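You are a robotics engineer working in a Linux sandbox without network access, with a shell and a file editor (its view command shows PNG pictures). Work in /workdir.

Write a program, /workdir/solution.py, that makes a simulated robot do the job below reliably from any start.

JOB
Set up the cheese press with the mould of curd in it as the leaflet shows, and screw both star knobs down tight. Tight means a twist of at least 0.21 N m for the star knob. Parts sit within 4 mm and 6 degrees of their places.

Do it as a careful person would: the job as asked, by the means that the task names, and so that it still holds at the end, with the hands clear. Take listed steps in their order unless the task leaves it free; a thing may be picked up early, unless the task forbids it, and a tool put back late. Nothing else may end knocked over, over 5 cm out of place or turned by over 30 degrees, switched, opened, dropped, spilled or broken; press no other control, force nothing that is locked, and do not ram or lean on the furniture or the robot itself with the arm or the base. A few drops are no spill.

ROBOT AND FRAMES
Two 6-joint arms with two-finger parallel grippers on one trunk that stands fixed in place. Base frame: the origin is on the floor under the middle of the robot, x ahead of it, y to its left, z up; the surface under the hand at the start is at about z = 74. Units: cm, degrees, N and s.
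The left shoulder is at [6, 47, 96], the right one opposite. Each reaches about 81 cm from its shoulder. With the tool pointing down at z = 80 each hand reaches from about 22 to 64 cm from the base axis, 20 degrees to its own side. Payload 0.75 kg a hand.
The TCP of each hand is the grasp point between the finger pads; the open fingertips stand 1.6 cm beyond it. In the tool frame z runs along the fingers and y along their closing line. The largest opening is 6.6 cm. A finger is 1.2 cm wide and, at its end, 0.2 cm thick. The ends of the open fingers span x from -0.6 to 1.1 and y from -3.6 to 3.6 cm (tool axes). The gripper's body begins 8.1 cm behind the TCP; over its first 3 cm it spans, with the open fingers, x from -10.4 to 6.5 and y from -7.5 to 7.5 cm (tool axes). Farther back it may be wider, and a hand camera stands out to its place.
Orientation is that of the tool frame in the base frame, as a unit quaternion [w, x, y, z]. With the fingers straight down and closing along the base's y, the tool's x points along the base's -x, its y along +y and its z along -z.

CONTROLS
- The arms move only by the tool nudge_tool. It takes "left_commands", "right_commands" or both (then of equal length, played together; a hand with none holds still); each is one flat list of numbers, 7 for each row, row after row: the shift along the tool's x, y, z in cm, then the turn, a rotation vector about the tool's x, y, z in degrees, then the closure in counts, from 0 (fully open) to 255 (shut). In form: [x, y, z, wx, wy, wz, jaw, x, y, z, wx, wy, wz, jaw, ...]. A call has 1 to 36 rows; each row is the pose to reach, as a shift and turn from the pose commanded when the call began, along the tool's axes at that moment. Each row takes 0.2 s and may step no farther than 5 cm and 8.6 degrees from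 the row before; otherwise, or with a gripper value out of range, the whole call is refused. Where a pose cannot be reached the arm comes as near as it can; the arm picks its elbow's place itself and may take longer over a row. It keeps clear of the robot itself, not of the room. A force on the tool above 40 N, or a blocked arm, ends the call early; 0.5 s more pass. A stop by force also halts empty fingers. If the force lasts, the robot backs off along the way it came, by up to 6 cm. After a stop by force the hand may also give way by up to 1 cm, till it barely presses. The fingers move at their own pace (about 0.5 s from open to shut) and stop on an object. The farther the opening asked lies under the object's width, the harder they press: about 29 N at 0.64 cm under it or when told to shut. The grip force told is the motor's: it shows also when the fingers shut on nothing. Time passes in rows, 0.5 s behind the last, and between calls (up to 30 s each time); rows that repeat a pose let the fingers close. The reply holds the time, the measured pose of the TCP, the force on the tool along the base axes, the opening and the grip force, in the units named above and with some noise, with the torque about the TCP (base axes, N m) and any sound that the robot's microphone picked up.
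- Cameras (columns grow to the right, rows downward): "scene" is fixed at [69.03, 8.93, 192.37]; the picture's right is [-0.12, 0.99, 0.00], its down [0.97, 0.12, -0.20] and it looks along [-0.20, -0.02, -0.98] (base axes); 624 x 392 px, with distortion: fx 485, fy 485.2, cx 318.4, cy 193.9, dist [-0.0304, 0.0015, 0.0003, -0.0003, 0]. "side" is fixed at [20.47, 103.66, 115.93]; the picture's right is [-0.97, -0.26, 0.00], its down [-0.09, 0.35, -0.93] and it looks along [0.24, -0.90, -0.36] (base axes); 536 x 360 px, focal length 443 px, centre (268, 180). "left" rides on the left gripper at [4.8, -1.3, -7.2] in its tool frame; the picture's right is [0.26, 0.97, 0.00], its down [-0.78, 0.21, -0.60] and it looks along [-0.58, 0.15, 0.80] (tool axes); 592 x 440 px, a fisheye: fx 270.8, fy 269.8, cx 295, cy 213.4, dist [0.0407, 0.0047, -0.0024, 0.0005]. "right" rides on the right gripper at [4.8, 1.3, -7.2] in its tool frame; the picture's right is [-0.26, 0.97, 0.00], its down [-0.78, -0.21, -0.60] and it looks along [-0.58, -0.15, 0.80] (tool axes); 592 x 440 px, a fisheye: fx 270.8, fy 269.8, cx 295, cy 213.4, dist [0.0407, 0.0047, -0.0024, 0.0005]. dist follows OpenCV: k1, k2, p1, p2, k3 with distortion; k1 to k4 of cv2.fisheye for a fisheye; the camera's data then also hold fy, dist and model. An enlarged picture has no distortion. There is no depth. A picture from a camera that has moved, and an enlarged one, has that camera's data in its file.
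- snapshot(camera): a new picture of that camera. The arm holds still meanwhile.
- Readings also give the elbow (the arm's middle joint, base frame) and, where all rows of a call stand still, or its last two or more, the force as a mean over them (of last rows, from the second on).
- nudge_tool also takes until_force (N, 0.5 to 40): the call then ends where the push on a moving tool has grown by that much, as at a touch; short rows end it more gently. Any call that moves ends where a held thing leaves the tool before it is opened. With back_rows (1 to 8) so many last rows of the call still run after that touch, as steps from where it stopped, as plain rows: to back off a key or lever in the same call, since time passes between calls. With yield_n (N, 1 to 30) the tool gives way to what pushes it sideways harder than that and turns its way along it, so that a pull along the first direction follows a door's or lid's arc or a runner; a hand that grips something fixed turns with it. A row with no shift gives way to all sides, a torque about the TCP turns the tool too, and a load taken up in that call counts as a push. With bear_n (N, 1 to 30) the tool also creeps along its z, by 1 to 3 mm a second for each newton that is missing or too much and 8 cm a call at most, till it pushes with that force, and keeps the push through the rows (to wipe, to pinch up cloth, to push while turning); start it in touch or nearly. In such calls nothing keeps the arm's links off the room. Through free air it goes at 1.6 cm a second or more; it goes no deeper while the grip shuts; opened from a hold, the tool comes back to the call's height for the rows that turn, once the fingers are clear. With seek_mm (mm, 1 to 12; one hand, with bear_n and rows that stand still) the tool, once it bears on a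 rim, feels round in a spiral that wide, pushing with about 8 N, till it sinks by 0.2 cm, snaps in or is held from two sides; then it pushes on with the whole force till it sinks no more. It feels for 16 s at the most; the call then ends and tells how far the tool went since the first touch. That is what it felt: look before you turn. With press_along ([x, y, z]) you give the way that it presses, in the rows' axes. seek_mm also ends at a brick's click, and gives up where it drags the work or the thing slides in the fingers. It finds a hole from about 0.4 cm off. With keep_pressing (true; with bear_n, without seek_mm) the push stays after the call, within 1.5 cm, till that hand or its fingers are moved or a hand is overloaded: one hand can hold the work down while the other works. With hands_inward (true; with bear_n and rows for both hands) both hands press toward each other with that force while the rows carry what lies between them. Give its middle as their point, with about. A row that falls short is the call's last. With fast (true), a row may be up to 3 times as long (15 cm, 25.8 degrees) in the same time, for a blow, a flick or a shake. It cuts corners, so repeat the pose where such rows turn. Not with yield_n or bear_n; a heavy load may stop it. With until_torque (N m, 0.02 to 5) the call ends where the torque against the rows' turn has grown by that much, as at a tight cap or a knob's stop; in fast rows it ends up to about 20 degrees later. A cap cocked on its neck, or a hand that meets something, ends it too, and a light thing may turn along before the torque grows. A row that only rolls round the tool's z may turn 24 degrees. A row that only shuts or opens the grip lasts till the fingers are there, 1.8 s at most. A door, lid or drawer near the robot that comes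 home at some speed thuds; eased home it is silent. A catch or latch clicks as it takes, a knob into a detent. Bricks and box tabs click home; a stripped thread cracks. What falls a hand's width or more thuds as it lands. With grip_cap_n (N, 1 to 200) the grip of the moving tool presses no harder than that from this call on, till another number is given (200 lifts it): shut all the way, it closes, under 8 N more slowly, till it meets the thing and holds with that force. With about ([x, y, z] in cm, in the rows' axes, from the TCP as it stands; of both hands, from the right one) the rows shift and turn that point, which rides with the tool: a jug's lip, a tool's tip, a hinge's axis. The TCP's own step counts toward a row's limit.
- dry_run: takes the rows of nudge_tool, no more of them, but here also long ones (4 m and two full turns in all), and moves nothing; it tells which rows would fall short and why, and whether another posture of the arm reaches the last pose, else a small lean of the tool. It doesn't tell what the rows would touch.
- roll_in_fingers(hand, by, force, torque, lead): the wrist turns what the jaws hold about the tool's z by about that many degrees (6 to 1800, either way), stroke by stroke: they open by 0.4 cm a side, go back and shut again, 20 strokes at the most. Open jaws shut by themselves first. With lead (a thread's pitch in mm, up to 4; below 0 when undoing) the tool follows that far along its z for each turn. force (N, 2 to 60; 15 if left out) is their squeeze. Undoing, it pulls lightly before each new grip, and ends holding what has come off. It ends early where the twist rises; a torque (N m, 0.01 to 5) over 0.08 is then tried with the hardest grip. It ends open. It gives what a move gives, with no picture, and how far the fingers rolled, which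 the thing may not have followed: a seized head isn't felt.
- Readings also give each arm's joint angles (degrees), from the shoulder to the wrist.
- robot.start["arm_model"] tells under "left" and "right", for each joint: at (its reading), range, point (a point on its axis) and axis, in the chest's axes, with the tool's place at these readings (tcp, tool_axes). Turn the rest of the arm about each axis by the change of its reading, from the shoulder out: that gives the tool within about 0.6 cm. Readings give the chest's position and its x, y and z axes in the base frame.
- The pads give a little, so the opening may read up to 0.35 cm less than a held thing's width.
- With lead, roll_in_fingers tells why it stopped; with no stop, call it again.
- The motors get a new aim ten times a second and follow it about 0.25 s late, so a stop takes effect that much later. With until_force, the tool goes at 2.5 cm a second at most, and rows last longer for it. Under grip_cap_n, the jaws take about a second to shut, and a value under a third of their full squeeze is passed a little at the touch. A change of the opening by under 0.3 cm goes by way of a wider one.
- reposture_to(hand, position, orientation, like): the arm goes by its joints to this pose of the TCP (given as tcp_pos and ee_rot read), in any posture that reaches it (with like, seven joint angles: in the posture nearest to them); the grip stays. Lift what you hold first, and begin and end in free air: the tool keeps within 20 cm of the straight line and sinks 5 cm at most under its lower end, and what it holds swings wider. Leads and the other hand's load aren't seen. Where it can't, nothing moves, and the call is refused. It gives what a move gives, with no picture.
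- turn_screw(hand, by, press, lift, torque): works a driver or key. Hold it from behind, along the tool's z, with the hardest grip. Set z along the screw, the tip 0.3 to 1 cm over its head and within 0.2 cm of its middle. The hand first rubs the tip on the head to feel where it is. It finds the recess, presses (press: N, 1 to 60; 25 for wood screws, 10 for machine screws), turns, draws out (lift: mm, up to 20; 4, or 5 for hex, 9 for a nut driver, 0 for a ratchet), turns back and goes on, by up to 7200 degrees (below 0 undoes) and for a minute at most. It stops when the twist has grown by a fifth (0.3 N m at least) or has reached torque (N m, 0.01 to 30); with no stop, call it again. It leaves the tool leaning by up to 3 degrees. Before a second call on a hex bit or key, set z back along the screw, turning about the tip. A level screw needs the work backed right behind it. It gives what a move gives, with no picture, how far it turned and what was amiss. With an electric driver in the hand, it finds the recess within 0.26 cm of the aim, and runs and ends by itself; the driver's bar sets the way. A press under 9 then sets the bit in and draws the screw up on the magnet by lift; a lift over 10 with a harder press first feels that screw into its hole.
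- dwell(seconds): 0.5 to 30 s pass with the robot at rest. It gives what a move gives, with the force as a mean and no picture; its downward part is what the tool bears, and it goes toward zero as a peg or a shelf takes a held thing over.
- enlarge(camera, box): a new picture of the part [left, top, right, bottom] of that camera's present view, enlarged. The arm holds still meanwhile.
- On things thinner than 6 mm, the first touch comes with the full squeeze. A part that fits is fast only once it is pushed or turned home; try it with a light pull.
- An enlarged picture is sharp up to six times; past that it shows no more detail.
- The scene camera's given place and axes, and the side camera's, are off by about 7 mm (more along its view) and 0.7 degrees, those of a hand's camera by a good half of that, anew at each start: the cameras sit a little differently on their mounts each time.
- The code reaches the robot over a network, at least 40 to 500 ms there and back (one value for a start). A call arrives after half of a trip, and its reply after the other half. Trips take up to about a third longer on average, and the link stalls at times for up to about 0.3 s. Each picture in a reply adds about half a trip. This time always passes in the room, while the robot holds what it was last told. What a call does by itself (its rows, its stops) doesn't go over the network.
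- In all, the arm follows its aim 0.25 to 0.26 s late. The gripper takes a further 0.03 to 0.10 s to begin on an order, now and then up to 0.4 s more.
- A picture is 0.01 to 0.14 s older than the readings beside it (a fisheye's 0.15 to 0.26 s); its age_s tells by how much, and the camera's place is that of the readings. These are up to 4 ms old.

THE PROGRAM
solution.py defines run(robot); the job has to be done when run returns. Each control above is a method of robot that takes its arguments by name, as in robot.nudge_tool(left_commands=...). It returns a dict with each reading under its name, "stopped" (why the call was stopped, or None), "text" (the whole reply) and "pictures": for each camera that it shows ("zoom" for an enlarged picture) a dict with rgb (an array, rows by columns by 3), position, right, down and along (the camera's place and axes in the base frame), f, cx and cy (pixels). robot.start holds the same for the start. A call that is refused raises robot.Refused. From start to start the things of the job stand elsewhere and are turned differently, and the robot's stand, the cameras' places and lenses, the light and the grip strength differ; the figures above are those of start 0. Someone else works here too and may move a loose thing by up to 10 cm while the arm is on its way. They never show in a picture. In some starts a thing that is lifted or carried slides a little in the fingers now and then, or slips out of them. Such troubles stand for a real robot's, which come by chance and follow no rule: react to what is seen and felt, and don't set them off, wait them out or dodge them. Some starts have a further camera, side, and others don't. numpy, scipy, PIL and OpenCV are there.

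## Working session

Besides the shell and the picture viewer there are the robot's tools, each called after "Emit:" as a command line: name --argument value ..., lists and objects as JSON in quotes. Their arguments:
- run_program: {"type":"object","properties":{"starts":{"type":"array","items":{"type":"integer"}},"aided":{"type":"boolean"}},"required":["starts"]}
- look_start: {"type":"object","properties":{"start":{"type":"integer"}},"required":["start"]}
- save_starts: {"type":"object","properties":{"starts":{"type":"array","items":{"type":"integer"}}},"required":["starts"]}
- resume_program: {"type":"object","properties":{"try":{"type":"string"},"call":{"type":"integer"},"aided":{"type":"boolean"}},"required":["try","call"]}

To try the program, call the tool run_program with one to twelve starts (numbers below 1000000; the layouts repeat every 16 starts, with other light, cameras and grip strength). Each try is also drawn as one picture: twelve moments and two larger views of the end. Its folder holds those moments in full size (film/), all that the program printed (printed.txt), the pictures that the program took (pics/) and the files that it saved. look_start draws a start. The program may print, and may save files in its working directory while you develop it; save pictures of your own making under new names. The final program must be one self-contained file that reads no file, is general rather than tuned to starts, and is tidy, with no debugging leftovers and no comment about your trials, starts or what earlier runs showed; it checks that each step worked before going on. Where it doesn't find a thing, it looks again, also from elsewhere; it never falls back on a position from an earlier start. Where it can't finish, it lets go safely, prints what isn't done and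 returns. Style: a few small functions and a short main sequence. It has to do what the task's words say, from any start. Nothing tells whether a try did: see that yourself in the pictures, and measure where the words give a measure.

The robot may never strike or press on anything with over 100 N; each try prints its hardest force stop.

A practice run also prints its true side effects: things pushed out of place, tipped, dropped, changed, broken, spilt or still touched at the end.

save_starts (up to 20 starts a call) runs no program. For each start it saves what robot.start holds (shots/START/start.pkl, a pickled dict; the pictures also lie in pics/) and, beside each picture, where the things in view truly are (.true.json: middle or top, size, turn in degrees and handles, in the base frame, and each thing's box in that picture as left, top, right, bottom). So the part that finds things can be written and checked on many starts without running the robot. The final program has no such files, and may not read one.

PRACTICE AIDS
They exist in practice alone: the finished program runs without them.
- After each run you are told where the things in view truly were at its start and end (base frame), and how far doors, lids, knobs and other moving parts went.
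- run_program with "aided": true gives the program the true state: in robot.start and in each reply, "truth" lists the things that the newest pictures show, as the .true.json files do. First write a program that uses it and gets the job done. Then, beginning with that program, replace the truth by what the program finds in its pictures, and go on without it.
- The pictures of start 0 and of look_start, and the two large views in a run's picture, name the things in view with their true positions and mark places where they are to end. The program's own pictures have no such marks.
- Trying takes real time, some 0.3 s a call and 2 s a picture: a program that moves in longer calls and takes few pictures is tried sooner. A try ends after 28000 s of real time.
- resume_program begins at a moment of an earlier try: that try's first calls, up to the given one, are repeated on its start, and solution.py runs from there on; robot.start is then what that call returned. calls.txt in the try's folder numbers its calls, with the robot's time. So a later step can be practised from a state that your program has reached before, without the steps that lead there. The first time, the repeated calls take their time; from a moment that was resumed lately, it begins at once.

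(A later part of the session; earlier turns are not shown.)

```bash
cd /workdir && cp data/solution_026.py solution.py && cat src/j_skills.py src/k_screw.py src/l_main.py
```

```text
# ---------------------------------------------------------------- handling

NUDGES = [(0, 0), (-0.14, 0), (0, 0.14), (0, -0.14), (0.14, 0), (-0.17, 0.2), (-0.17, -0.2), (-0.3, 0),
          (0.15, 0.22), (0.15, -0.22), (0.3, 0), (0, 0)]


def lift(arm, height):
    arm.move(shift(z=height) @ arm.pose, 0.5)


def reach_around(arm, goal):
    """Lowers the open fingers to a pose; where that is at the table, they feel for it."""
    arm.move(shift(z=2.2) @ goal, 0.5)
    arm.settle(shift(z=2.2) @ goal, level=0.15, height=0.5)
    arm.move(goal, 0.3)
    arm.settle(goal, level=0.1)
    if tip_height(goal) < 0.25:
        arm.move(shift(z=-0.5) @ goal, 0.2, free=False)
    if norm(arm.miss(goal)[:3]) > 0.8:
        raise Trouble("the fingers did not get around a part")


def sight(room, plan):
    """Brings the open hand over a thing and measures it; tells whether it is about as the plan has it."""
    arm, thing, axis = plan.arm, plan.thing, plan.thing.pose[:3, 2]
    arm.open_to(opening(plan.thick))
    room.travel(arm, shift(z=plan.origin.rise) @ thing.pose @ plan.grip)
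    near = room.measure(arm, room.look(arm), thing, thing.spread(0.35, 2), thing.spread(1.0, 6))
    return near and norm(thing.pose[:3, 2] - axis) < 0.07


def pick(room, plan):
    """Takes a thing from where it rests and measures how it lies in the fingers."""
    arm, thing = plan.arm, plan.thing
    reach_around(arm, thing.pose @ plan.grip)
    grip = inv(arm.pose) @ thing.pose
    arm.open_to(0)
    arm.load = Load(thing, shift(y=(inv(plan.grip) - grip)[1, 3]) @ grip, plan.thick, Seat(thing.pose, thing.entry))
    if not arm.holding:
        raise Trouble(f"the {thing.name} is not in the fingers")
    lift(arm, plan.origin.rise)
    room.watch(arm, False)


def lower(arm, seat):
    """Lowers the load step by step from just over its guides until it rests; tells whether that is at its seat."""
    height = lambda: (arm.pose @ arm.load.grip - seat.pose)[2, 3]
    guided = seat.entry > 1
    for step, goal in enumerate([*np.arange(seat.entry - 1.2, 0.3, -1.5), -0.25 if guided else -0.5, -1.1, -1.7]):
        if step == 0 and arm.at_shoulder_height:
            arm.dip(height() - goal)
        else:
            arm.move(shift(z=goal) @ seat.pose @ inv(arm.load.grip), 0.2, free=False)
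        stuck = height() > max(min(goal + 1.25, seat.entry - 0.65), 0.55)
        rests = goal + 0.3 < height() < 0.55 or guided and height() < 0.1
        if stuck or rests or not arm.holding:
            break
    return height() < 0.55 and arm.holding


def catch_thread(arm, seat):
    """Presses a knob onto its rod, gives it a first turn and pulls at it lightly; tells whether it is fast."""
    grip = arm.load.grip
    if lower(arm, seat):
        start = shift(z=-0.6) @ upright(arm.pose @ grip)
        arm.follow(arm.calibration.inverse(start @ turn("z", np.linspace(0, -2 * SWINGS[0], 31)) @ inv(grip)), 0.6, False)
    height = arm.pose[2, 3]
    arm.dip(-1.5)
    note("PULL", height, arm.pose[2, 3] - height, arm.reply[arm.side + "_contact_force"])
    if arm.pose[2, 3] > height + 0.3 or not arm.holding:
        return False
    arm.dip(0.1)
    return True


def let_go(arm, seat):
    """Opens the fingers and draws them up from a thing at a seat."""
    thing = arm.load.thing
    arm.open_to(opening(arm.load.thick))
    arm.load, thing.pose, thing.entry = None, seat.pose.copy(), seat.entry
    lift(arm, seat.rise)


def sits(room, arm, thing, seat):
    """Looks whether a thing sits in its seat in the press; if not, its pose is the one that is seen."""
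    room.measure(arm, room.look(arm, True), thing, [0.12, 0.12, 0.12, 0.7, 0.7, 1], [0.5, 0.5, 0.8, 4, 4, 3],
                 possible=lambda place: place[2, 3] > seat.pose[2, 3] - 0.25)
    miss = inv(seat.pose) @ thing.pose
    thing.seated = bool(norm(miss[:2, 3]) < 0.5 and miss[2, 3] < 0.6 and slant(miss) < 6)
    if thing.seated:
        thing.pose = seat.turned(heading(miss)).pose
    return thing.seated


def inspect(room, thing, seat):
    """Looks again, from up to three sides, whether a thing sits in its seat; forgets it if it is not seen there."""
    for _ in range(3):
        ways = takings(room, thing)
        for way in ways:
            way.costs += RANDOM.uniform(0, 30, way.costs.shape)
        plan = cheapest(ways)
        with suppress(Trouble):
            if plan.cost < np.inf:
                plan.arm.open_to(opening(plan.thick))
                room.travel(plan.arm, shift(z=plan.seat.rise) @ thing.pose @ plan.grip)
                return sits(room, plan.arm, thing, seat)
    room.things.remove(thing)
    raise Trouble(f"the {thing.name} is not seen in the press")


def put(room, arm, seat):
    """Sets the held thing into a seat, trying a little beside it where it sticks."""
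    load, at_press = arm.load, bool(seat.carrier)
    thing, aim = load.thing, lambda height: shift(z=height) @ seat.pose @ inv(load.grip)
    enter = catch_thread if at_press and thing.name == "star knob" else lower
    room.travel(arm, aim(seat.rise))
    if at_press and room.follow_press(arm):
        raise Trouble("the press was moved")
    room.watch(arm, at_press)
    load.over = seat
    outward = np.degrees(np.arctan2(*(seat.pose[:2, 3] - arm.linkage.shoulder[:2])[::-1]))
    for nudge in NUDGES:
        arm.move(aim(seat.entry + 0.9), 0.4)
        room.watch(arm, at_press)
        offset = carry(turn("z", outward), np.r_[nudge, 0] - [0.04, 0, 0])
        arm.settle(pose(offset) @ aim(seat.entry + 0.9), load.grip, 0.06 if at_press else 0.2, 0.5)
        if enter(arm, seat):
            break
    else:
        raise Trouble(f"the {thing.name} does not go down to its place")
    let_go(arm, seat.turned(heading(inv(seat.pose) @ arm.pose @ load.grip)))
    if not at_press:
        thing.pose[2, 3] = rest_height(thing.kind, thing.pose[:3, 3], room.things)
    elif enter is catch_thread:
        thing.seated = True
    else:
        sits(room, arm, thing, seat)


def put_back(room, arm):
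    """Sets the held thing down where it came from or on a free spot, else on what lies under it."""
    load = arm.load
    aim = lambda seat, height: shift(z=height) @ seat.pose @ inv(load.grip)

    def within_reach(seat):
        joints = arm.calibration.inverse(aim(seat, [0.3, seat.rise]))
        return slack(joints).min() > -3 and leeway(arm, joints, opening(load.thick), room.obstacles(arm)).min() > 0

    spots = [spot.turned(spin) for spot in free_spots(room, load.thing) for spin in range(0, 360, 60)]
    for seat in itertools.islice(filter(within_reach, [load.origin] * (load.origin.entry == 0) + spots), 4):
        with suppress(Trouble):
            room.travel(arm, aim(seat, seat.rise))
            break
    else:
        here = arm.pose @ load.grip
        seat = Seat(shift(z=TABLE - here[2, 3]) @ here, here[2, 3] - TABLE)
    lower(arm, seat)
    let_go(arm, Seat(arm.pose @ load.grip))


def empty_hands(room):
    """Puts back what is still held and opens the fingers."""
    for arm in room.arms:
        if arm.holding:
            put_back(room, arm)
        if arm.load:
            load, arm.load = arm.load, None
            load.thing.pose, load.thing.entry = load.over.pose, load.over.entry
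            arm.open_to(opening(load.thick))
        elif arm.jaw == 255:
            arm.open_to(opening(arm.width))


# ---------------------------------------------------------------- screwing

PITCH = 0.125
TIGHT = 0.45
TOUCHING = TABLE + 21.5


def stance(room, knob):
    """The arm and the grip from which a knob is best turned, with strokes as long as they come easily."""
    seat = Seat(pose(knob.pose[:3, 3]), 0.5)
    plans = [Plan(Visits(room.obstacles(), arm, knob, seat, SPINS[:4], swing)) for arm in room.arms for swing in SWINGS]
    plan = min(plans, key=lambda plan: plan.cost - 0.15 * plan.swing)
    if np.isinf(plan.cost):
        raise Trouble("a star knob is out of reach")
    return plan


def draw_up(arm, knob, angle):
    """Turns a gripped knob on in small steps, by this angle at most; tells whether its twist at rest shows it tight."""
    axis = arm.reading @ inv(arm.pose) @ knob.pose
    for _ in range(int(angle / 2.5)):
        arm.send(np.array([axis @ turn("z", -2.5) @ inv(axis) @ arm.command] * 2))
        note("PROBE", heading(arm.pose @ DOWN), heading(arm.command @ DOWN), arm.twist, arm.width, arm.reply[arm.side + "_contact_force"])
        if arm.twist > TIGHT:
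            return True
    return False


def knob_heading(room, arm, knob):
    """Looks how a knob on its rod is turned."""
    room.measure(arm, room.look(arm, True), knob, [0.03, 0.03, 0.03, 0, 0, 4], [0.03, 0.03, 0.1, 0, 0, 15])
    return heading(knob.pose)


def screw(room, knob):
    """Turns a knob by strokes down to its washer, or from there by most of a turn; tells whether it stood firm."""
    plan, angle = stance(room, knob), max(300, 360 * (knob.pose[2, 3] - TOUCHING) / PITCH)
    arm, middle, turned = plan.arm, heading(plan.seat.pose), 0.0
    aim = lambda spin: pose(knob.pose[:3, 3]) @ turn("z", middle + spin) @ plan.grip
    spin = lambda: wrap(heading(arm.pose @ inv(plan.grip)) - middle)
    flats = lambda: plan.swing - (plan.swing + middle - heading(knob.pose)) % 60
    swing = lambda to, *more, **options: arm.follow(arm.calibration.inverse(aim(np.linspace(spin(), to, 31))), *more, **options)
    arm.open_to(opening(plan.thick))
    room.travel(arm, shift(z=3) @ aim(flats()))
    before, tight = knob_heading(room, arm, knob), False
    reach_around(arm, aim(flats()))
    while turned < angle and not tight:
        if turned:
            swing(flats())
            arm.settle(aim(flats()), inv(plan.grip), level=0.2, height=0.35)
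        arm.open_to(0)
        if not swing(-plan.swing, 0.9 if knob.pose[2, 3] > TOUCHING + 0.15 else 0.6, False, until_torque=0.3):
            tight = draw_up(arm, knob, min(spin() + plan.swing, 40))
        step = max(flats() - spin(), 0.1)
        note("STROKE", arm.side, 180 - slant(plan.grip), plan.swing, step, knob.pose[2, 3] - TABLE, arm.width, arm.twist, arm.joints[2], arm.miss(aim(spin()), inv(plan.grip))[:3])
        knob.pose, turned = shift(z=-PITCH * step / 360) @ knob.pose @ turn("z", -step), turned + step
        arm.open_to(opening(plan.thick))
    lift(arm, 3)
    if tight and knob.pose[2, 3] > TOUCHING + 0.3:
        raise Trouble("a star knob jams before it is down")
    firm = tight and abs(wrap(knob_heading(room, arm, knob) - before, 60)) < 6
    note("FIRM", tight, firm, turned, wrap(before - heading(knob.pose), 60))
    return firm


def tighten(room):
    """Screws the knobs down in turn, so that the bar stays level, until neither gives way to a tight twist twice running."""
    proofs = 0
    for _ in range(10):
        proofs = proofs + 1 if all([screw(room, knob) for knob in room.named("star knob")]) else 0
        if proofs == 2:
            return True
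    raise Trouble("the star knobs do not come tight")
# ---------------------------------------------------------------- the job

# The leaflet's steps: the part, its places along the base, the height of its foot, and how far above that it meets its guides.
RODS = (-ROD_SPAN, ROD_SPAN)
STEPS = [("whey pan", [0], 3.1, 1.3), ("draining grid", [0], 3.5, 2.1), ("mould", [0], 4.3, 3.5),
         ("follower", [0], 9.3, 2.1), ("pressing block", [0], 10.1, 3.3), ("cross bar", [0], 15.75, 7.1),
         ("spring", RODS, 17.75, 4.75), ("washer", RODS, 20.95, 1.55), ("star knob", RODS, 22.05, 0.45)]


def persist(room, step, *arguments):
    """Repeats a step until it has worked; after any trouble it first empties the hands and looks around anew."""
    trouble = None
    for _ in range(14):
        try:
            if trouble and room.base:
                empty_hands(room)
                room.survey()
            trouble = None
            if step(room, *arguments):
                return
        except (Trouble, room.robot.Refused) as error:
            note("TROUBLE", error)
            trouble = error
    raise trouble or Trouble("a part did not come to sit in its place")


def assemble(room, name, seat, later):
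    """Makes the next move toward filling a seat; tells whether a part sits there now."""
    if any(inspect(room, thing, seat) for thing in room.loose() if thing.entry):
        return True
    plan = plan_move(room, name, seat, later)
    if sight(room, plan):
        pick(room, plan)
        put(room, plan.arm, plan.seat.turned(plan.swing))
    return plan.thing.seated


def unfinished(room):
    parts = Counter({name: len(places) for name, places, _, _ in STEPS}) - Counter(t.name for t in room.things if t.seated)
    return [f"the {name} is not in place" for name in parts.elements()] + ["the star knobs are not screwed tight"]


def run(robot):
    room = Room(robot)
    try:
        persist(room, Room.explore)
        note("STEP", "ready", room)
        for name, places, height, entry in STEPS:
            seats = [Seat(shift(x, 0, height), entry, room.base) for x in places]
            for seat in seats:
                persist(room, assemble, name, seat, seats[-1])
                note("STEP", name, room)
        persist(room, tighten)
        print("The press is set up and both star knobs are tight.")
    except (Trouble, robot.Refused) as trouble:
        print(f"Stopped, as {trouble}. Not done: {'; '.join(unfinished(room))}.")
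    with suppress(Trouble, robot.Refused):
        empty_hands(room)
    for arm in room.arms:
        with suppress(Trouble, robot.Refused):
            room.park(arm)
```

```bash
cd /workdir && cat src/i_plan.py src/h_room.py
```

```text
# ---------------------------------------------------------------- planning

LEANS = np.arange(-70, 71, 5)
PAD_X, TIP = 0.35, 1.6
HOVER = 6.0
SWINGS = (32, 62)
DETOUR = 25
EXITS = [(0, 4), (0, 9), (4, 6), (0, 15), (5, 12), (10, 8), (0, 22), (8, 18), (16, 12), (10, 27), (20, 20), (20, 30)]


def opening(thick):
    """How wide the fingers stand before they take something so thick."""
    return round(min(thick + 1.6, OPEN), 1)


def tip_height(tools):
    """How high over the table the lower corner of the fingertips is."""
    return (tools @ [PAD_X, 0, TIP, 1])[..., 2] - 0.5 * abs(tools[..., 2, 0]) - TABLE


def leeway(arm, joints, width, things, load=None):
    """For each posture, the gaps around the fingers, the palm, the forearm and the load."""
    elbows, tools = arm.calibration.frames(joints)
    bodies = [(finger_shape(width), tools), (palm_shape(width, arm.side), tools), (FOREARM_SHAPE, elbows)]
    others = [(thing.shape, thing.pose) for thing in things]
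    middles, sizes = np.array([carry(T, other.middle) for other, T in others]), [norm(other.half) for other, _ in others]
    gaps = []
    for shape, poses in bodies + ([(load.thing.shape, tools @ load.grip)] if load else []):
        near = norm(carry(poses, shape.middle[None]) - middles, axis=-1).min(0) - sizes < norm(shape.half) + 3
        around = [clearance(shape, poses, *other, 3.0) for other in itertools.compress(others, near)]
        gaps.append(np.min(around + [np.minimum(carry(poses, shape.probes)[..., 2].min(1) - TABLE, 3)], 0))
    return np.array(gaps).T


def dense(a, b):
    return np.linspace(a, b, int(abs(b - a).max() / 1.5) + 2)[1:]


def exits(arm, joints):
    """Paths that lead up and away from a posture; the first one stays there."""
    T, limit = arm.calibration.forward(joints), min(0, slack(joints)) - 0.1
    inward = unit((arm.linkage.shoulder - T[:3, 3]) * [1, 1, 0])
    backs = [inward] + [-unit(T[:3, 2] * [1, 1, 0])] * int(slant(T) < 170)
    offsets = [back * a + [0, 0, b] for back in backs for a, b in EXITS]
    offsets += [carry(turn("z", angle), 18 * inward) + [0, 0, 5] for angle in (-80, -40, 40, 80)]
    paths = [np.r_[[joints], arm.line(pose(offset) @ T, T)] for offset in sorted(set(map(tuple, offsets)))]
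    paths += [np.r_[[joints], dense(joints, joints - [0, angle, 0, 0, 0, 0])] for angle in (12, 25)]
    return [joints[None]] + [path for path in paths if slack(path).min() > limit]


def route(arm, goal, width, things, load=None):
    """A clear path of joint angles to a posture: straight out, across, and straight in."""
    ends = np.array([arm.joints, goal])
    places, given = arm.calibration.forward(ends)[:, :3, 3], leeway(arm, ends, width, things, load)
    outs, ins = exits(arm, ends[0]), exits(arm, ends[1])

    @lru_cache(maxsize=None)
    def spare(i, j):
        path = outs[i] if j is None else ins[j] if i is None else dense(outs[i][-1], ins[j][-1])
        tools = arm.calibration.forward(path[::-2])
        if load and load.thing.name == "mould" and (tools @ load.grip)[:, 2, 2].min() < 0.9:
            return -np.inf
        growth = 0.03 if None in (i, j) else 0.25
        away = norm(tools[:, None, :3, 3] - places, axis=-1)[..., None]
        need = np.minimum((0.7 * np.minimum(given, 2) - 0.1 + growth * away).min(1), 2.5)
        return (leeway(arm, path[::-2], width, things, load) - need).min()

    legs = lambda i, j: np.diff([ends[0], outs[i][-1], ins[j][-1], ends[1]], axis=0) * [2, 2, 1.5, 0.5, 1, 0.3]
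    ways = sorted(itertools.product(range(len(outs)), range(len(ins))), key=lambda way: norm(legs(*way), axis=1).sum())
    for allowed in (0, -0.4, -0.8):
        for i, j in ways:
            if spare(i, None) > allowed and spare(None, j) > allowed and spare(i, j) > allowed:
                return np.r_[outs[i], dense(outs[i][-1], ins[j][-1]), ins[j][::-1]]
    raise Trouble("no clear way was found")


@lru_cache(maxsize=None)
def grips(kind):
    """The poses of the tool in which it may hold such a thing, with the thickness and the effort of each."""
    x, y, z, spin, thick, beyond, effort = kind.holds.repeat(len(LEANS), 0).T
    lean = np.tile(LEANS, len(kind.holds))
    corner = 0.45 * np.clip(lean / 20, -1, 1) * (beyond == 0)
    return shift(x, y, z) @ tool((0, 0, 0), spin, lean) @ shift(-PAD_X - corner, 0, beyond - TIP), thick, effort + abs(lean) / 2


class Seat:
    """A place for a thing, on the table or on a carrier; `entry` above it the thing meets its guides."""

    def __init__(self, place, entry=0.0, carrier=None):
        self.place, self.entry, self.carrier = place, entry, carrier
        self.rise = max(entry + 2.5, HOVER + TABLE - self.pose[2, 3])

    @property
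    def pose(self):
        return self.carrier.pose @ self.place if self.carrier else self.place

    def turned(self, spin):
        return Seat(self.place @ turn("z", spin), self.entry, self.carrier)


class Visits:
    """How well an arm can take or leave a thing at a seat: a cost for each spin there and each grip."""

    def __init__(self, things, arm, thing, seat, spins=(0,), swing=0):
        self.arm, self.thing, self.seat, self.spins, self.swing = arm, thing, seat, spins, swing
        self.others = [other for other in things if other is not thing]
        self.places = seat.pose @ turn("z", spins)
        stations = [shift(z=height) @ self.places for height in np.linspace(0, seat.rise, 3)]
        stations += [self.places @ turn("z", k * angle) for k in SIDES for angle in range(swing, 9, -30)]
        poses = grips(thing.kind)[0]
        self.joints = np.array([arm.calibration.rough_inverse(T @ poses[:, None]) for T in np.stack(stations, 1)], np.float32)
        spare = slack(self.joints).min(-1)
        smooth = abs(self.joints - self.joints[:, :, :1]).max((-1, -2)) < 45 + 1.5 * swing
        self.tips = tip_height(seat.pose @ poses)
        stretch = 1.5 * np.maximum(55 - np.delete(self.joints[..., 2], 2, -1).min(-1), 0) * (seat.pose[2, 3] > TABLE + 15)
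        self.costs = np.where((spare > 0) & smooth & (self.tips > 0.08), np.maximum(12 - spare, 0) ** 2 / 6 + stretch, np.inf)
        self.checked = np.isinf(self.costs)

    def check(self, spin, grip):
        """Adds the cost of tight clearances to an entry and its equals; tells whether that was news."""
        if self.checked[spin, grip]:
            return False
        joints, kind = self.joints[spin, grip], self.thing.kind
        gaps = leeway(self.arm, joints, opening(grips(kind)[1][grip]), self.others + [Thing(kind, self.places[spin])]).min(0)
        equal = abs(self.joints[:, :, 0] - joints[0]).max(-1) < 0.01
        self.checked |= equal
        tightness = np.maximum([min(0.5, self.tips[grip]), 1.3, 2.5] - gaps, 0) @ [40, 30, 15]
        self.costs[equal] += tightness if all(gaps > [0.05, 0.35, 1]) else np.inf
        return True


class Plan:
    """The best grip and spin for a visit to a seat, coming from a start; the cost is infinite beyond a limit."""

    def __init__(self, end, start=None, limit=np.inf, patience=600):
        self.arm, self.thing, self.swing, self.cost = end.arm, end.thing, end.swing, np.inf
        self.origin = start and start.seat
        poses, thick, effort = grips(end.thing.kind)
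        if start:
            effort = effort + 0.02 * norm(end.joints[:, :, 0] - start.joints[:, :, 0], axis=-1)
        for _ in range(patience):
            costs = effort + end.costs + (start.costs if start else 0)
            spin, grip = np.unravel_index(costs.argmin(), costs.shape)
            if not costs[spin, grip] < limit:
                return
            if not (start and start.check(0, grip)) and not end.check(spin, grip):
                self.cost, self.seat = costs[spin, grip], end.seat.turned(end.spins[spin])
                self.grip, self.thick = poses[grip], thick[grip]
                return


def cheapest(*visits, **bounds):
    """The best of the plans for these ends, or for these ends and starts."""
    return min((Plan(*pair, **bounds) for pair in zip(*visits)), key=lambda plan: plan.cost)


def free_spots(room, thing):
    """Seats on the table that are clear of all other things, those before the robot first."""
    x, y, spin = np.mgrid[27:68:4, -44:45:4, :thing.kind.period or 1:30].reshape(3, -1)
    places = (shift(x, y, TABLE) @ turn("z", spin))[np.argsort(np.hypot(x - 33, y), kind="stable")]
    for other in room.obstacles():
        if other is not thing:
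            places = np.concatenate([part[clearance(thing.shape, part, other.shape, other.pose, 3.0) > 2.5]
                                     for part in np.array_split(places, 20)])
    return [Seat(place) for place in shift(z=0.4 * (thing.name == "washer")) @ places]


def visits(room, thing, seat, *turns, more=()):
    """The visits of both arms to a seat, among all obstacles and maybe more."""
    return [Visits([*room.obstacles(), *more], arm, thing, seat, *turns) for arm in room.arms]


def takings(room, thing, more=()):
    return visits(room, thing, Seat(thing.pose, thing.entry), more=more)


def leavings(room, thing, spot):
    return visits(room, thing, spot, range(0, 360, thing.kind.period or 30))


def plan_carry(room, thing, seat):
    """The best way to bring a thing to its seat, or first to a spot on the table if that is worth the detour."""
    spins, swing = (0, 180) if thing.kind.period == 180 else SPINS, SWINGS[0] * (thing.name == "star knob")
    starts, ends = takings(room, thing), visits(room, thing, seat, spins, swing)
    best, taking, leaving = cheapest(ends, starts), cheapest(starts).cost, cheapest(ends).cost
    limit = best.cost - DETOUR
    for spot in free_spots(room, thing) if limit > taking + leaving else []:
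        onward = cheapest(ends, visits(room, thing, spot), limit=limit - taking, patience=10).cost
        if onward < np.inf:
            first = cheapest(leavings(room, thing, spot), starts, limit=limit - onward, patience=10)
            if first.cost < np.inf:
                best, limit = first, first.cost + onward - 6
        if limit < taking + leaving + 4:
            break
    return best


def plan_aside(room, thing):
    """A way to set a thing aside, far from its place and from the press; None if there is none."""
    starts = takings(room, thing)
    limit = cheapest(starts).cost + DETOUR
    for spot in free_spots(room, thing) if limit < np.inf else []:
        if norm(spot.pose[:2, 3] - thing.pose[:2, 3]) > 12 and norm(spot.pose[:2, 3] - room.base.pose[:2, 3]) > 20:
            plan = cheapest(leavings(room, thing, spot), starts, limit=limit, patience=10)
            if plan.cost < limit:
                return plan
    return None


def plan_move(room, name, seat, later):
    """The next move toward filling a seat.

    First it sets aside what the part would put out of reach; then it carries the part, leaving its
    twin for a later seat; failing that, it sets aside the part's neighbours.
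    """
    cost = lambda thing, *more: cheapest(takings(room, thing, more)).cost
    gap = lambda thing, other: norm(thing.pose[:2, 3] - other.pose[:2, 3])
    side, placed = np.sign(seat.pose[1, 3] - later.pose[1, 3]), Thing(KINDS[name], seat.pose)
    parts = sorted((thing for thing in room.loose() if thing.name == name),
                   key=lambda part: (-part.entry, max(cost(part), 40) - side * part.pose[1, 3] / 10))
    others = [thing for thing in room.loose() if thing not in parts[:1]]
    plans = itertools.chain(
        (plan_aside(room, thing) for thing in others if gap(thing, placed) < 25 and cost(thing, placed) > cost(thing) + 40),
        (plan_carry(room, part, seat) for part in parts),
        (plan_aside(room, thing) for part in parts for thing in sorted(others, key=lambda thing: gap(thing, part))
         if 0 < gap(thing, part) < 12 + thing.kind.radius))
    for plan in plans if parts else []:
        if plan and plan.cost < np.inf:
            return plan
    raise Trouble(f"no way was found to bring the {name} to its place" if parts else f"the {name} was not found")


# ---------------------------------------------------------------- the room

WANTED = ["leaflet", "peg board", "draining grid", "follower", "whey pan", "cross bar", "mould", "pressing block",
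          "star knob", "star knob", "washer", "washer", "spring", "spring"]
LOOKOUTS = [(36, 40, 108, 30, -10), (40, 15, 108, -80, 0), (62, 25, 106, -15, 25)]


def refit(thing, views, others, narrow, wide, frame=None, possible=lambda place: True):
    """Fits a thing near its pose, or farther off if it fits clearly better there; also tells whether it is near."""
    fit = lambda spin, spread: Fit([(thing.shape, thing.pose @ turn("z", spin))], spread,
                                   thing.middle if frame is None else frame, views, others)
    near, far = fit(0, narrow), [fit(spin, wide) for spin in ((0, -20, 20) if thing.kind.period == 60 else (0,))]
    best = max([near] + [one for one in far if one.match > near.match + 0.08 and possible(one.pose)], key=lambda one: one.match)
    return best, best is near


class Room:
    """The arms, the things around them, and the looks that keep their poses known."""

    def __init__(self, robot):
        self.robot, self.things, self.stand = robot, [], Thing(KINDS["stand"], shift(z=TABLE))
        self.arms = [Arm(robot, side) for side in ("left", "right")]
        self.scene = View(robot.start["pictures"]["scene"])
        self.base = self.map = None
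        for arm in self.arms:
            self.fit_mount(arm)

    def explore(self):
        """Draws the arms aside, maps the table, finds the things on it and learns the errors of the arms."""
        for arm in self.arms:
            arm.anchor()
            arm.dip(min(-1, arm.pose[2, 3] - 107))
            self.park(arm)
        views = self.tiles()
        self.level_scene(self.find_base(views), views)
        self.map = TableMap(views)
        self.search(views)
        self.stand.pose = Calibration.stand(np.mean([arm.calibration.errors for arm in self.arms], 0)) @ shift(z=TABLE)
        return True

    def named(self, name):
        return [thing for thing in self.things if thing.name == name]

    def loose(self):
        return [thing for thing in self.things if len(thing.kind.holds) and not thing.seated]

    def missing(self):
        return list((Counter(WANTED) - Counter(thing.name for thing in self.things)).elements())

    def obstacles(self, arm=None):
        held = arm and arm.load and arm.load.thing
        return [thing for thing in self.things if thing is not held] + [self.stand]

    def zoom(self, camera, view, points):
        return View(self.robot.enlarge(camera=camera, box=view.frame(points))["pictures"]["zoom"], like=view)

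    def tiles(self):
        """Enlarged pictures of the scene camera that cover the work top."""
        xs, ys = np.linspace(18, 84, 3), np.linspace(-64, 66, 4)
        return [self.zoom("scene", self.scene, np.array([[x, y, TABLE] for x in xs[i:i + 2] for y in ys[j:j + 2]]))
                for i in range(2) for j in range(3)]

    def find_base(self, views):
        """The base as the scene camera's views show it, or else as a hand camera does."""
        base = likeliest([Survey(views)], KINDS["base"], [], LIKELY)
        for arm in self.arms:
            if not base:
                self.map = TableMap(views)
                base = likeliest(self.look_around(arm), KINDS["base"], [], LIKELY)
                arm.calibration = Calibration(arm.linkage)
        if not base:
            raise Trouble("the base of the press was not found")
        return base

    def level_scene(self, base, views):
        """Corrects the scene camera's pose so that the base stands upright on the table."""
        close = self.zoom("scene", self.scene, carry(base.pose, BASE.points))
        fit = Fit([(BASE, base.pose)], [0.3, 0.3, 1, 0.8, 0.8, 0.5], base.pose, [close] + views)
        base.pose = shift(*fit.pose[:2, 3], TABLE) @ turn("z", heading(fit.pose))
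        for view in views + [self.scene]:
            view.pose = base.pose @ inv(fit.pose) @ view.pose
        self.base, self.things = base, [base]

    def follow_press(self, arm):
        """Looks past an arm with the scene camera whether the press has been moved, and where to; tells whether it has."""
        base, (elbow, hand) = self.base, arm.calibration.frames(arm.joints)
        others = self.hiding(arm, [base]) + [(palm_shape(round(arm.width, 1), arm.side), hand, 1), (FOREARM_SHAPE, elbow, 1)]
        spreads = base.spread(0.03, 0.1), base.spread(0.6, 2)
        fit, unmoved = refit(base, [self.zoom("scene", self.scene, carry(base.pose, BASE.points))], others, *spreads)
        if fit.match < 0.45:
            views = self.tiles()
            found = likeliest([Survey(views)], base.kind, [], LIKELY)
            other = found and refit(found, views, others, *spreads)[0]
            if other and other.match > fit.match + 0.15:
                fit, unmoved = other, False
        change = fit.pose @ inv(base.pose)
        note("PRESS", fit.match, fit.count, unmoved, between(base.pose, fit.pose))
        if unmoved or fit.match < 0.45 or norm(between(base.pose, fit.pose) * [1, 1, 0, 0, 0, 0.2]) < 0.25:
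            return False
        for thing in self.things:
            thing.pose = change @ thing.pose if thing.seated or thing.entry else thing.pose
        return True

    def recognise(self, surveys, least):
        for name in self.missing():
            self.things += filter(None, [likeliest(surveys, KINDS[name], self.things, least)])

    def search(self, views):
        """Finds the missing things in views of the scene camera, and with the hand cameras where these leave doubt."""
        surveys = [Survey(views)]
        self.recognise(surveys, SURE)
        for arm in self.arms:
            if self.missing() or not len(arm.calibration.joints):
                surveys += self.look_around(arm)
        self.recognise(surveys, LIKELY)

    def survey(self):
        """Finds anew all things that are not in the press."""
        for arm in self.arms:
            self.park(arm)
        self.follow_press(self.arms[0])
        self.things = [thing for thing in self.things if thing.seated or thing.entry]
        self.search(self.tiles())

    def look_around(self, arm):
        """Surveys the table from a few postures high over it, which also teach the errors of the arm."""
        k, surveys = np.sign(arm.linkage.shoulder[1]), []
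        for x, y, z, yaw, lean in LOOKOUTS:
            self.travel(arm, tool((x, k * y, z), k * yaw, lean))
            surveys.append(Survey([self.look(arm)]))
        self.park(arm)
        return surveys

    def fit_mount(self, arm):
        """Finds from its picture of the fingers where a hand camera truly sits."""
        view = View(self.robot.start["pictures"][arm.side])
        fit = Fit([(finger_shape(arm.width), arm.reading)], [0.3, 0.3, 0.3, 0, 0, 0], arm.reading, [view])
        arm.mount = inv(fit.pose) @ view.pose

    def travel(self, arm, goal):
        for other in self.arms:
            if other is not arm:
                self.park(other)
        self.go(arm, arm.calibration.inverse(goal))

    def go(self, arm, joints):
        if abs(joints - arm.joints).max() > 3:
            path = route(arm, joints, round(arm.width + 0.1, 1), self.obstacles(arm), arm.load)
            if not arm.follow(path, 0.7 if arm.load else 0.9):
                raise Trouble("the arm was stopped on its way")

    def park(self, arm):
        k = np.sign(arm.linkage.shoulder[1])
        self.go(arm, arm.linkage.inverse(tool((30, k * 70, 108), k * 44)))

    def hiding(self, arm, things):
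        """What, near a hand, may hide these things from a camera."""
        if arm.load and arm.load.thing not in things:
            arm.load.thing.pose = arm.pose @ arm.load.grip
        gap = lambda thing: min(norm(thing.pose[:2, 3] - T[:2, 3]) for T in (arm.pose, things[0].pose)) - thing.kind.radius
        others = screens([thing for thing in self.things if thing not in things and gap(thing) < 25], 0.1)
        return others + [(finger_shape(round(arm.width, 1)), arm.pose, 0.1)]

    def look(self, arm, at_press=False):
        """Takes a picture with the hand camera and learns from it where the hand truly is."""
        arm.rest()
        view = View(self.robot.snapshot(camera=arm.side)["pictures"][arm.side])
        view.pose = arm.pose @ arm.mount
        known = len(arm.calibration.joints) > 2
        covariance = self.map.locate(view, rough=False) if known else None
        if covariance is None:
            covariance = self.map.locate(view, rough=True)
        if at_press:
            covariance = self.fit_press(arm, view, np.diag([0.3] * 3 + [0.6] * 3) ** 2 if covariance is None else covariance)
        if covariance is not None:
            noise = np.sqrt(np.diag(covariance).reshape(2, 3).mean(1)).repeat(3) + ([0.01] * 3 + [0.03] * 3)
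            arm.calibration.add(arm.joints, view.pose @ inv(arm.mount), noise)
        view.pose = arm.pose @ arm.mount
        return view

    def fit_press(self, arm, view, covariance):
        """Refines the pose of a view by what it shows of the base; gives its new covariance."""
        spread = 2 * covariance + np.diag([0.05] * 3 + [0.03] * 3) ** 2
        fit = Fit([(BASE, self.base.pose)], spread, pose(view.pose[:3, 3]), [view], self.hiding(arm, [self.base]))
        view.pose = inv(fit.change) @ view.pose
        return fit.covariance

    def close_up(self, arm, view, thing):
        """An enlarged part of the view if the thing is small, else the view."""
        points = carry(thing.pose, thing.shape.points)
        if thing.kind.radius > 3 or not view.shows(view.project(points)).all():
            return view
        return self.zoom(arm.side, view, np.r_[points + 0.4, points - 0.4])

    def measure(self, arm, view, thing, *spreads, **options):
        """Corrects the pose of a thing by a view of the hand camera; tells whether it was nearly right."""
        fit, near = refit(thing, [self.close_up(arm, view, thing)], self.hiding(arm, [thing]), *spreads, **options)
        if fit.match < 0.42:
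            raise Trouble(f"the {thing.name} is not seen where it should be")
        thing.pose = fit.pose
        return near

    def watch(self, arm, at_press):
        """Checks that the load is still held, and measures how it lies in the fingers."""
        load, view = arm.load, self.look(arm, at_press)
        if not arm.holding:
            raise Trouble(f"the {load.thing.name} is not in the fingers")
        load.thing.pose, pads = arm.pose @ load.taken, upright(arm.pose @ shift(PAD_X, 0, TIP / 2) @ DOWN)
        pinched = lambda place: clearance(finger_shape(round(arm.width, 1)), arm.pose[None], load.thing.shape, place, 1) < 0.15
        spreads = [0.12, 0.08, 0.2, 1, 2, 1], [0.4, 0.1, 0.5, 2, 7, 2]
        firm = self.measure(arm, view, load.thing, *spreads, frame=pads, possible=pinched)
        load.grip = inv(arm.pose) @ load.thing.pose
        load.taken = load.taken if firm else load.grip
```

```bash
cd /workdir && ls runs/026_start48 && head -c 1500 runs/026_start48/calls.txt && echo && cat runs/026_start*/printed.txt && for d in runs/026_start*; do echo $d $(wc -l < $d/calls.txt) $(grep -ci "slip\|left the\|leaves" $d/calls.txt); done
```

```text
calls.txt
film
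film.png
pics
printed.txt
solution.py
1 1.1 s reposture_to
2 4.2 s nudge_tool
3 8.5 s nudge_tool
4 9.6 s reposture_to
5 11.4 s nudge_tool
6 16.6 s nudge_tool
7 16.9 s enlarge
8 17.5 s enlarge
9 18.1 s enlarge
10 18.6 s enlarge
11 19.2 s enlarge
12 19.7 s enlarge
13 21.6 s enlarge
14 35.6 s nudge_tool
15 36.9 s nudge_tool
16 37.3 s snapshot
17 43.1 s nudge_tool
18 44.4 s nudge_tool
19 44.7 s snapshot
20 49.3 s nudge_tool
21 50.6 s nudge_tool
22 51.0 s snapshot
23 56.8 s nudge_tool
24 59.9 s nudge_tool
25 61.2 s nudge_tool
26 61.5 s snapshot
27 67.3 s nudge_tool
28 68.6 s nudge_tool
29 69.0 s snapshot
30 73.7 s nudge_tool
31 75.0 s nudge_tool
32 75.4 s snapshot
33 81.3 s nudge_tool
34 84.3 s nudge_tool
35 88.5 s nudge_tool
36 89.8 s nudge_tool
37 90.1 s snapshot
38 92.4 s nudge_tool
39 93.7 s nudge_tool
40 95.0 s nudge_tool
41 96.2 s nudge_tool
42 97.9 s nudge_tool
43 99.4 s nudge_tool
44 101.3 s nudge_tool
45 102.6 s nudge_tool
46 102.9 s snapshot
47 110.4 s nudge_tool
48 110.8 s enlarge
49 112.5 s nudge_tool
50 112.9 s snapshot
51 115.1 s nudge_tool
52 116.4 s nudge_tool
53 116.7 s snapshot
54 118.7 s nudge_tool
55 120.2 s nudge_tool
56 121.5 s nudge_tool
57 122.7 s nudge_tool
58 124.0 s nudge_tool
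59 126.1 s nudge_tool
60 127.6 s nudge_tool
61 129.2 s nudge_tool
62 130.5 s nudge_tool
63 130.9 s snapshot
64 135.3 s nudge_tool
65 141.7 s nudge_tool
66 142.9 s nudge_tool
67 143.3 s snapshot
68 145.7 s nudge_tool
69 147.3 s nudge_tool
70 149.2 s nudge_tool
71 151.1 s nudge_tool
72 152.4 s nudge_tool
73 152.7 s snaps
The press is set up and both star knobs are tight.
The press is set up and both star knobs are tight.
The press is set up and both star knobs are tight.
The press is set up and both star knobs are tight.
The press is set up and both star knobs are tight.
The press is set up and both star knobs are tight.
The press is set up and both star knobs are tight.
The press is set up and both star knobs are tight.
The press is set up and both star knobs are tight.
The press is set up and both star knobs are tight.
The press is set up and both star knobs are tight.
The press is set up and both star knobs are tight.
runs/026_start48 937 0
runs/026_start49 911 0
runs/026_start50 1057 0
runs/026_start52 804 0
runs/026_start53 842 0
runs/026_start55 978 0
runs/026_start56 908 0
runs/026_start57 835 0
runs/026_start58 797 0
runs/026_start60 787 0
runs/026_start62 946 0
runs/026_start63 1004 0
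```

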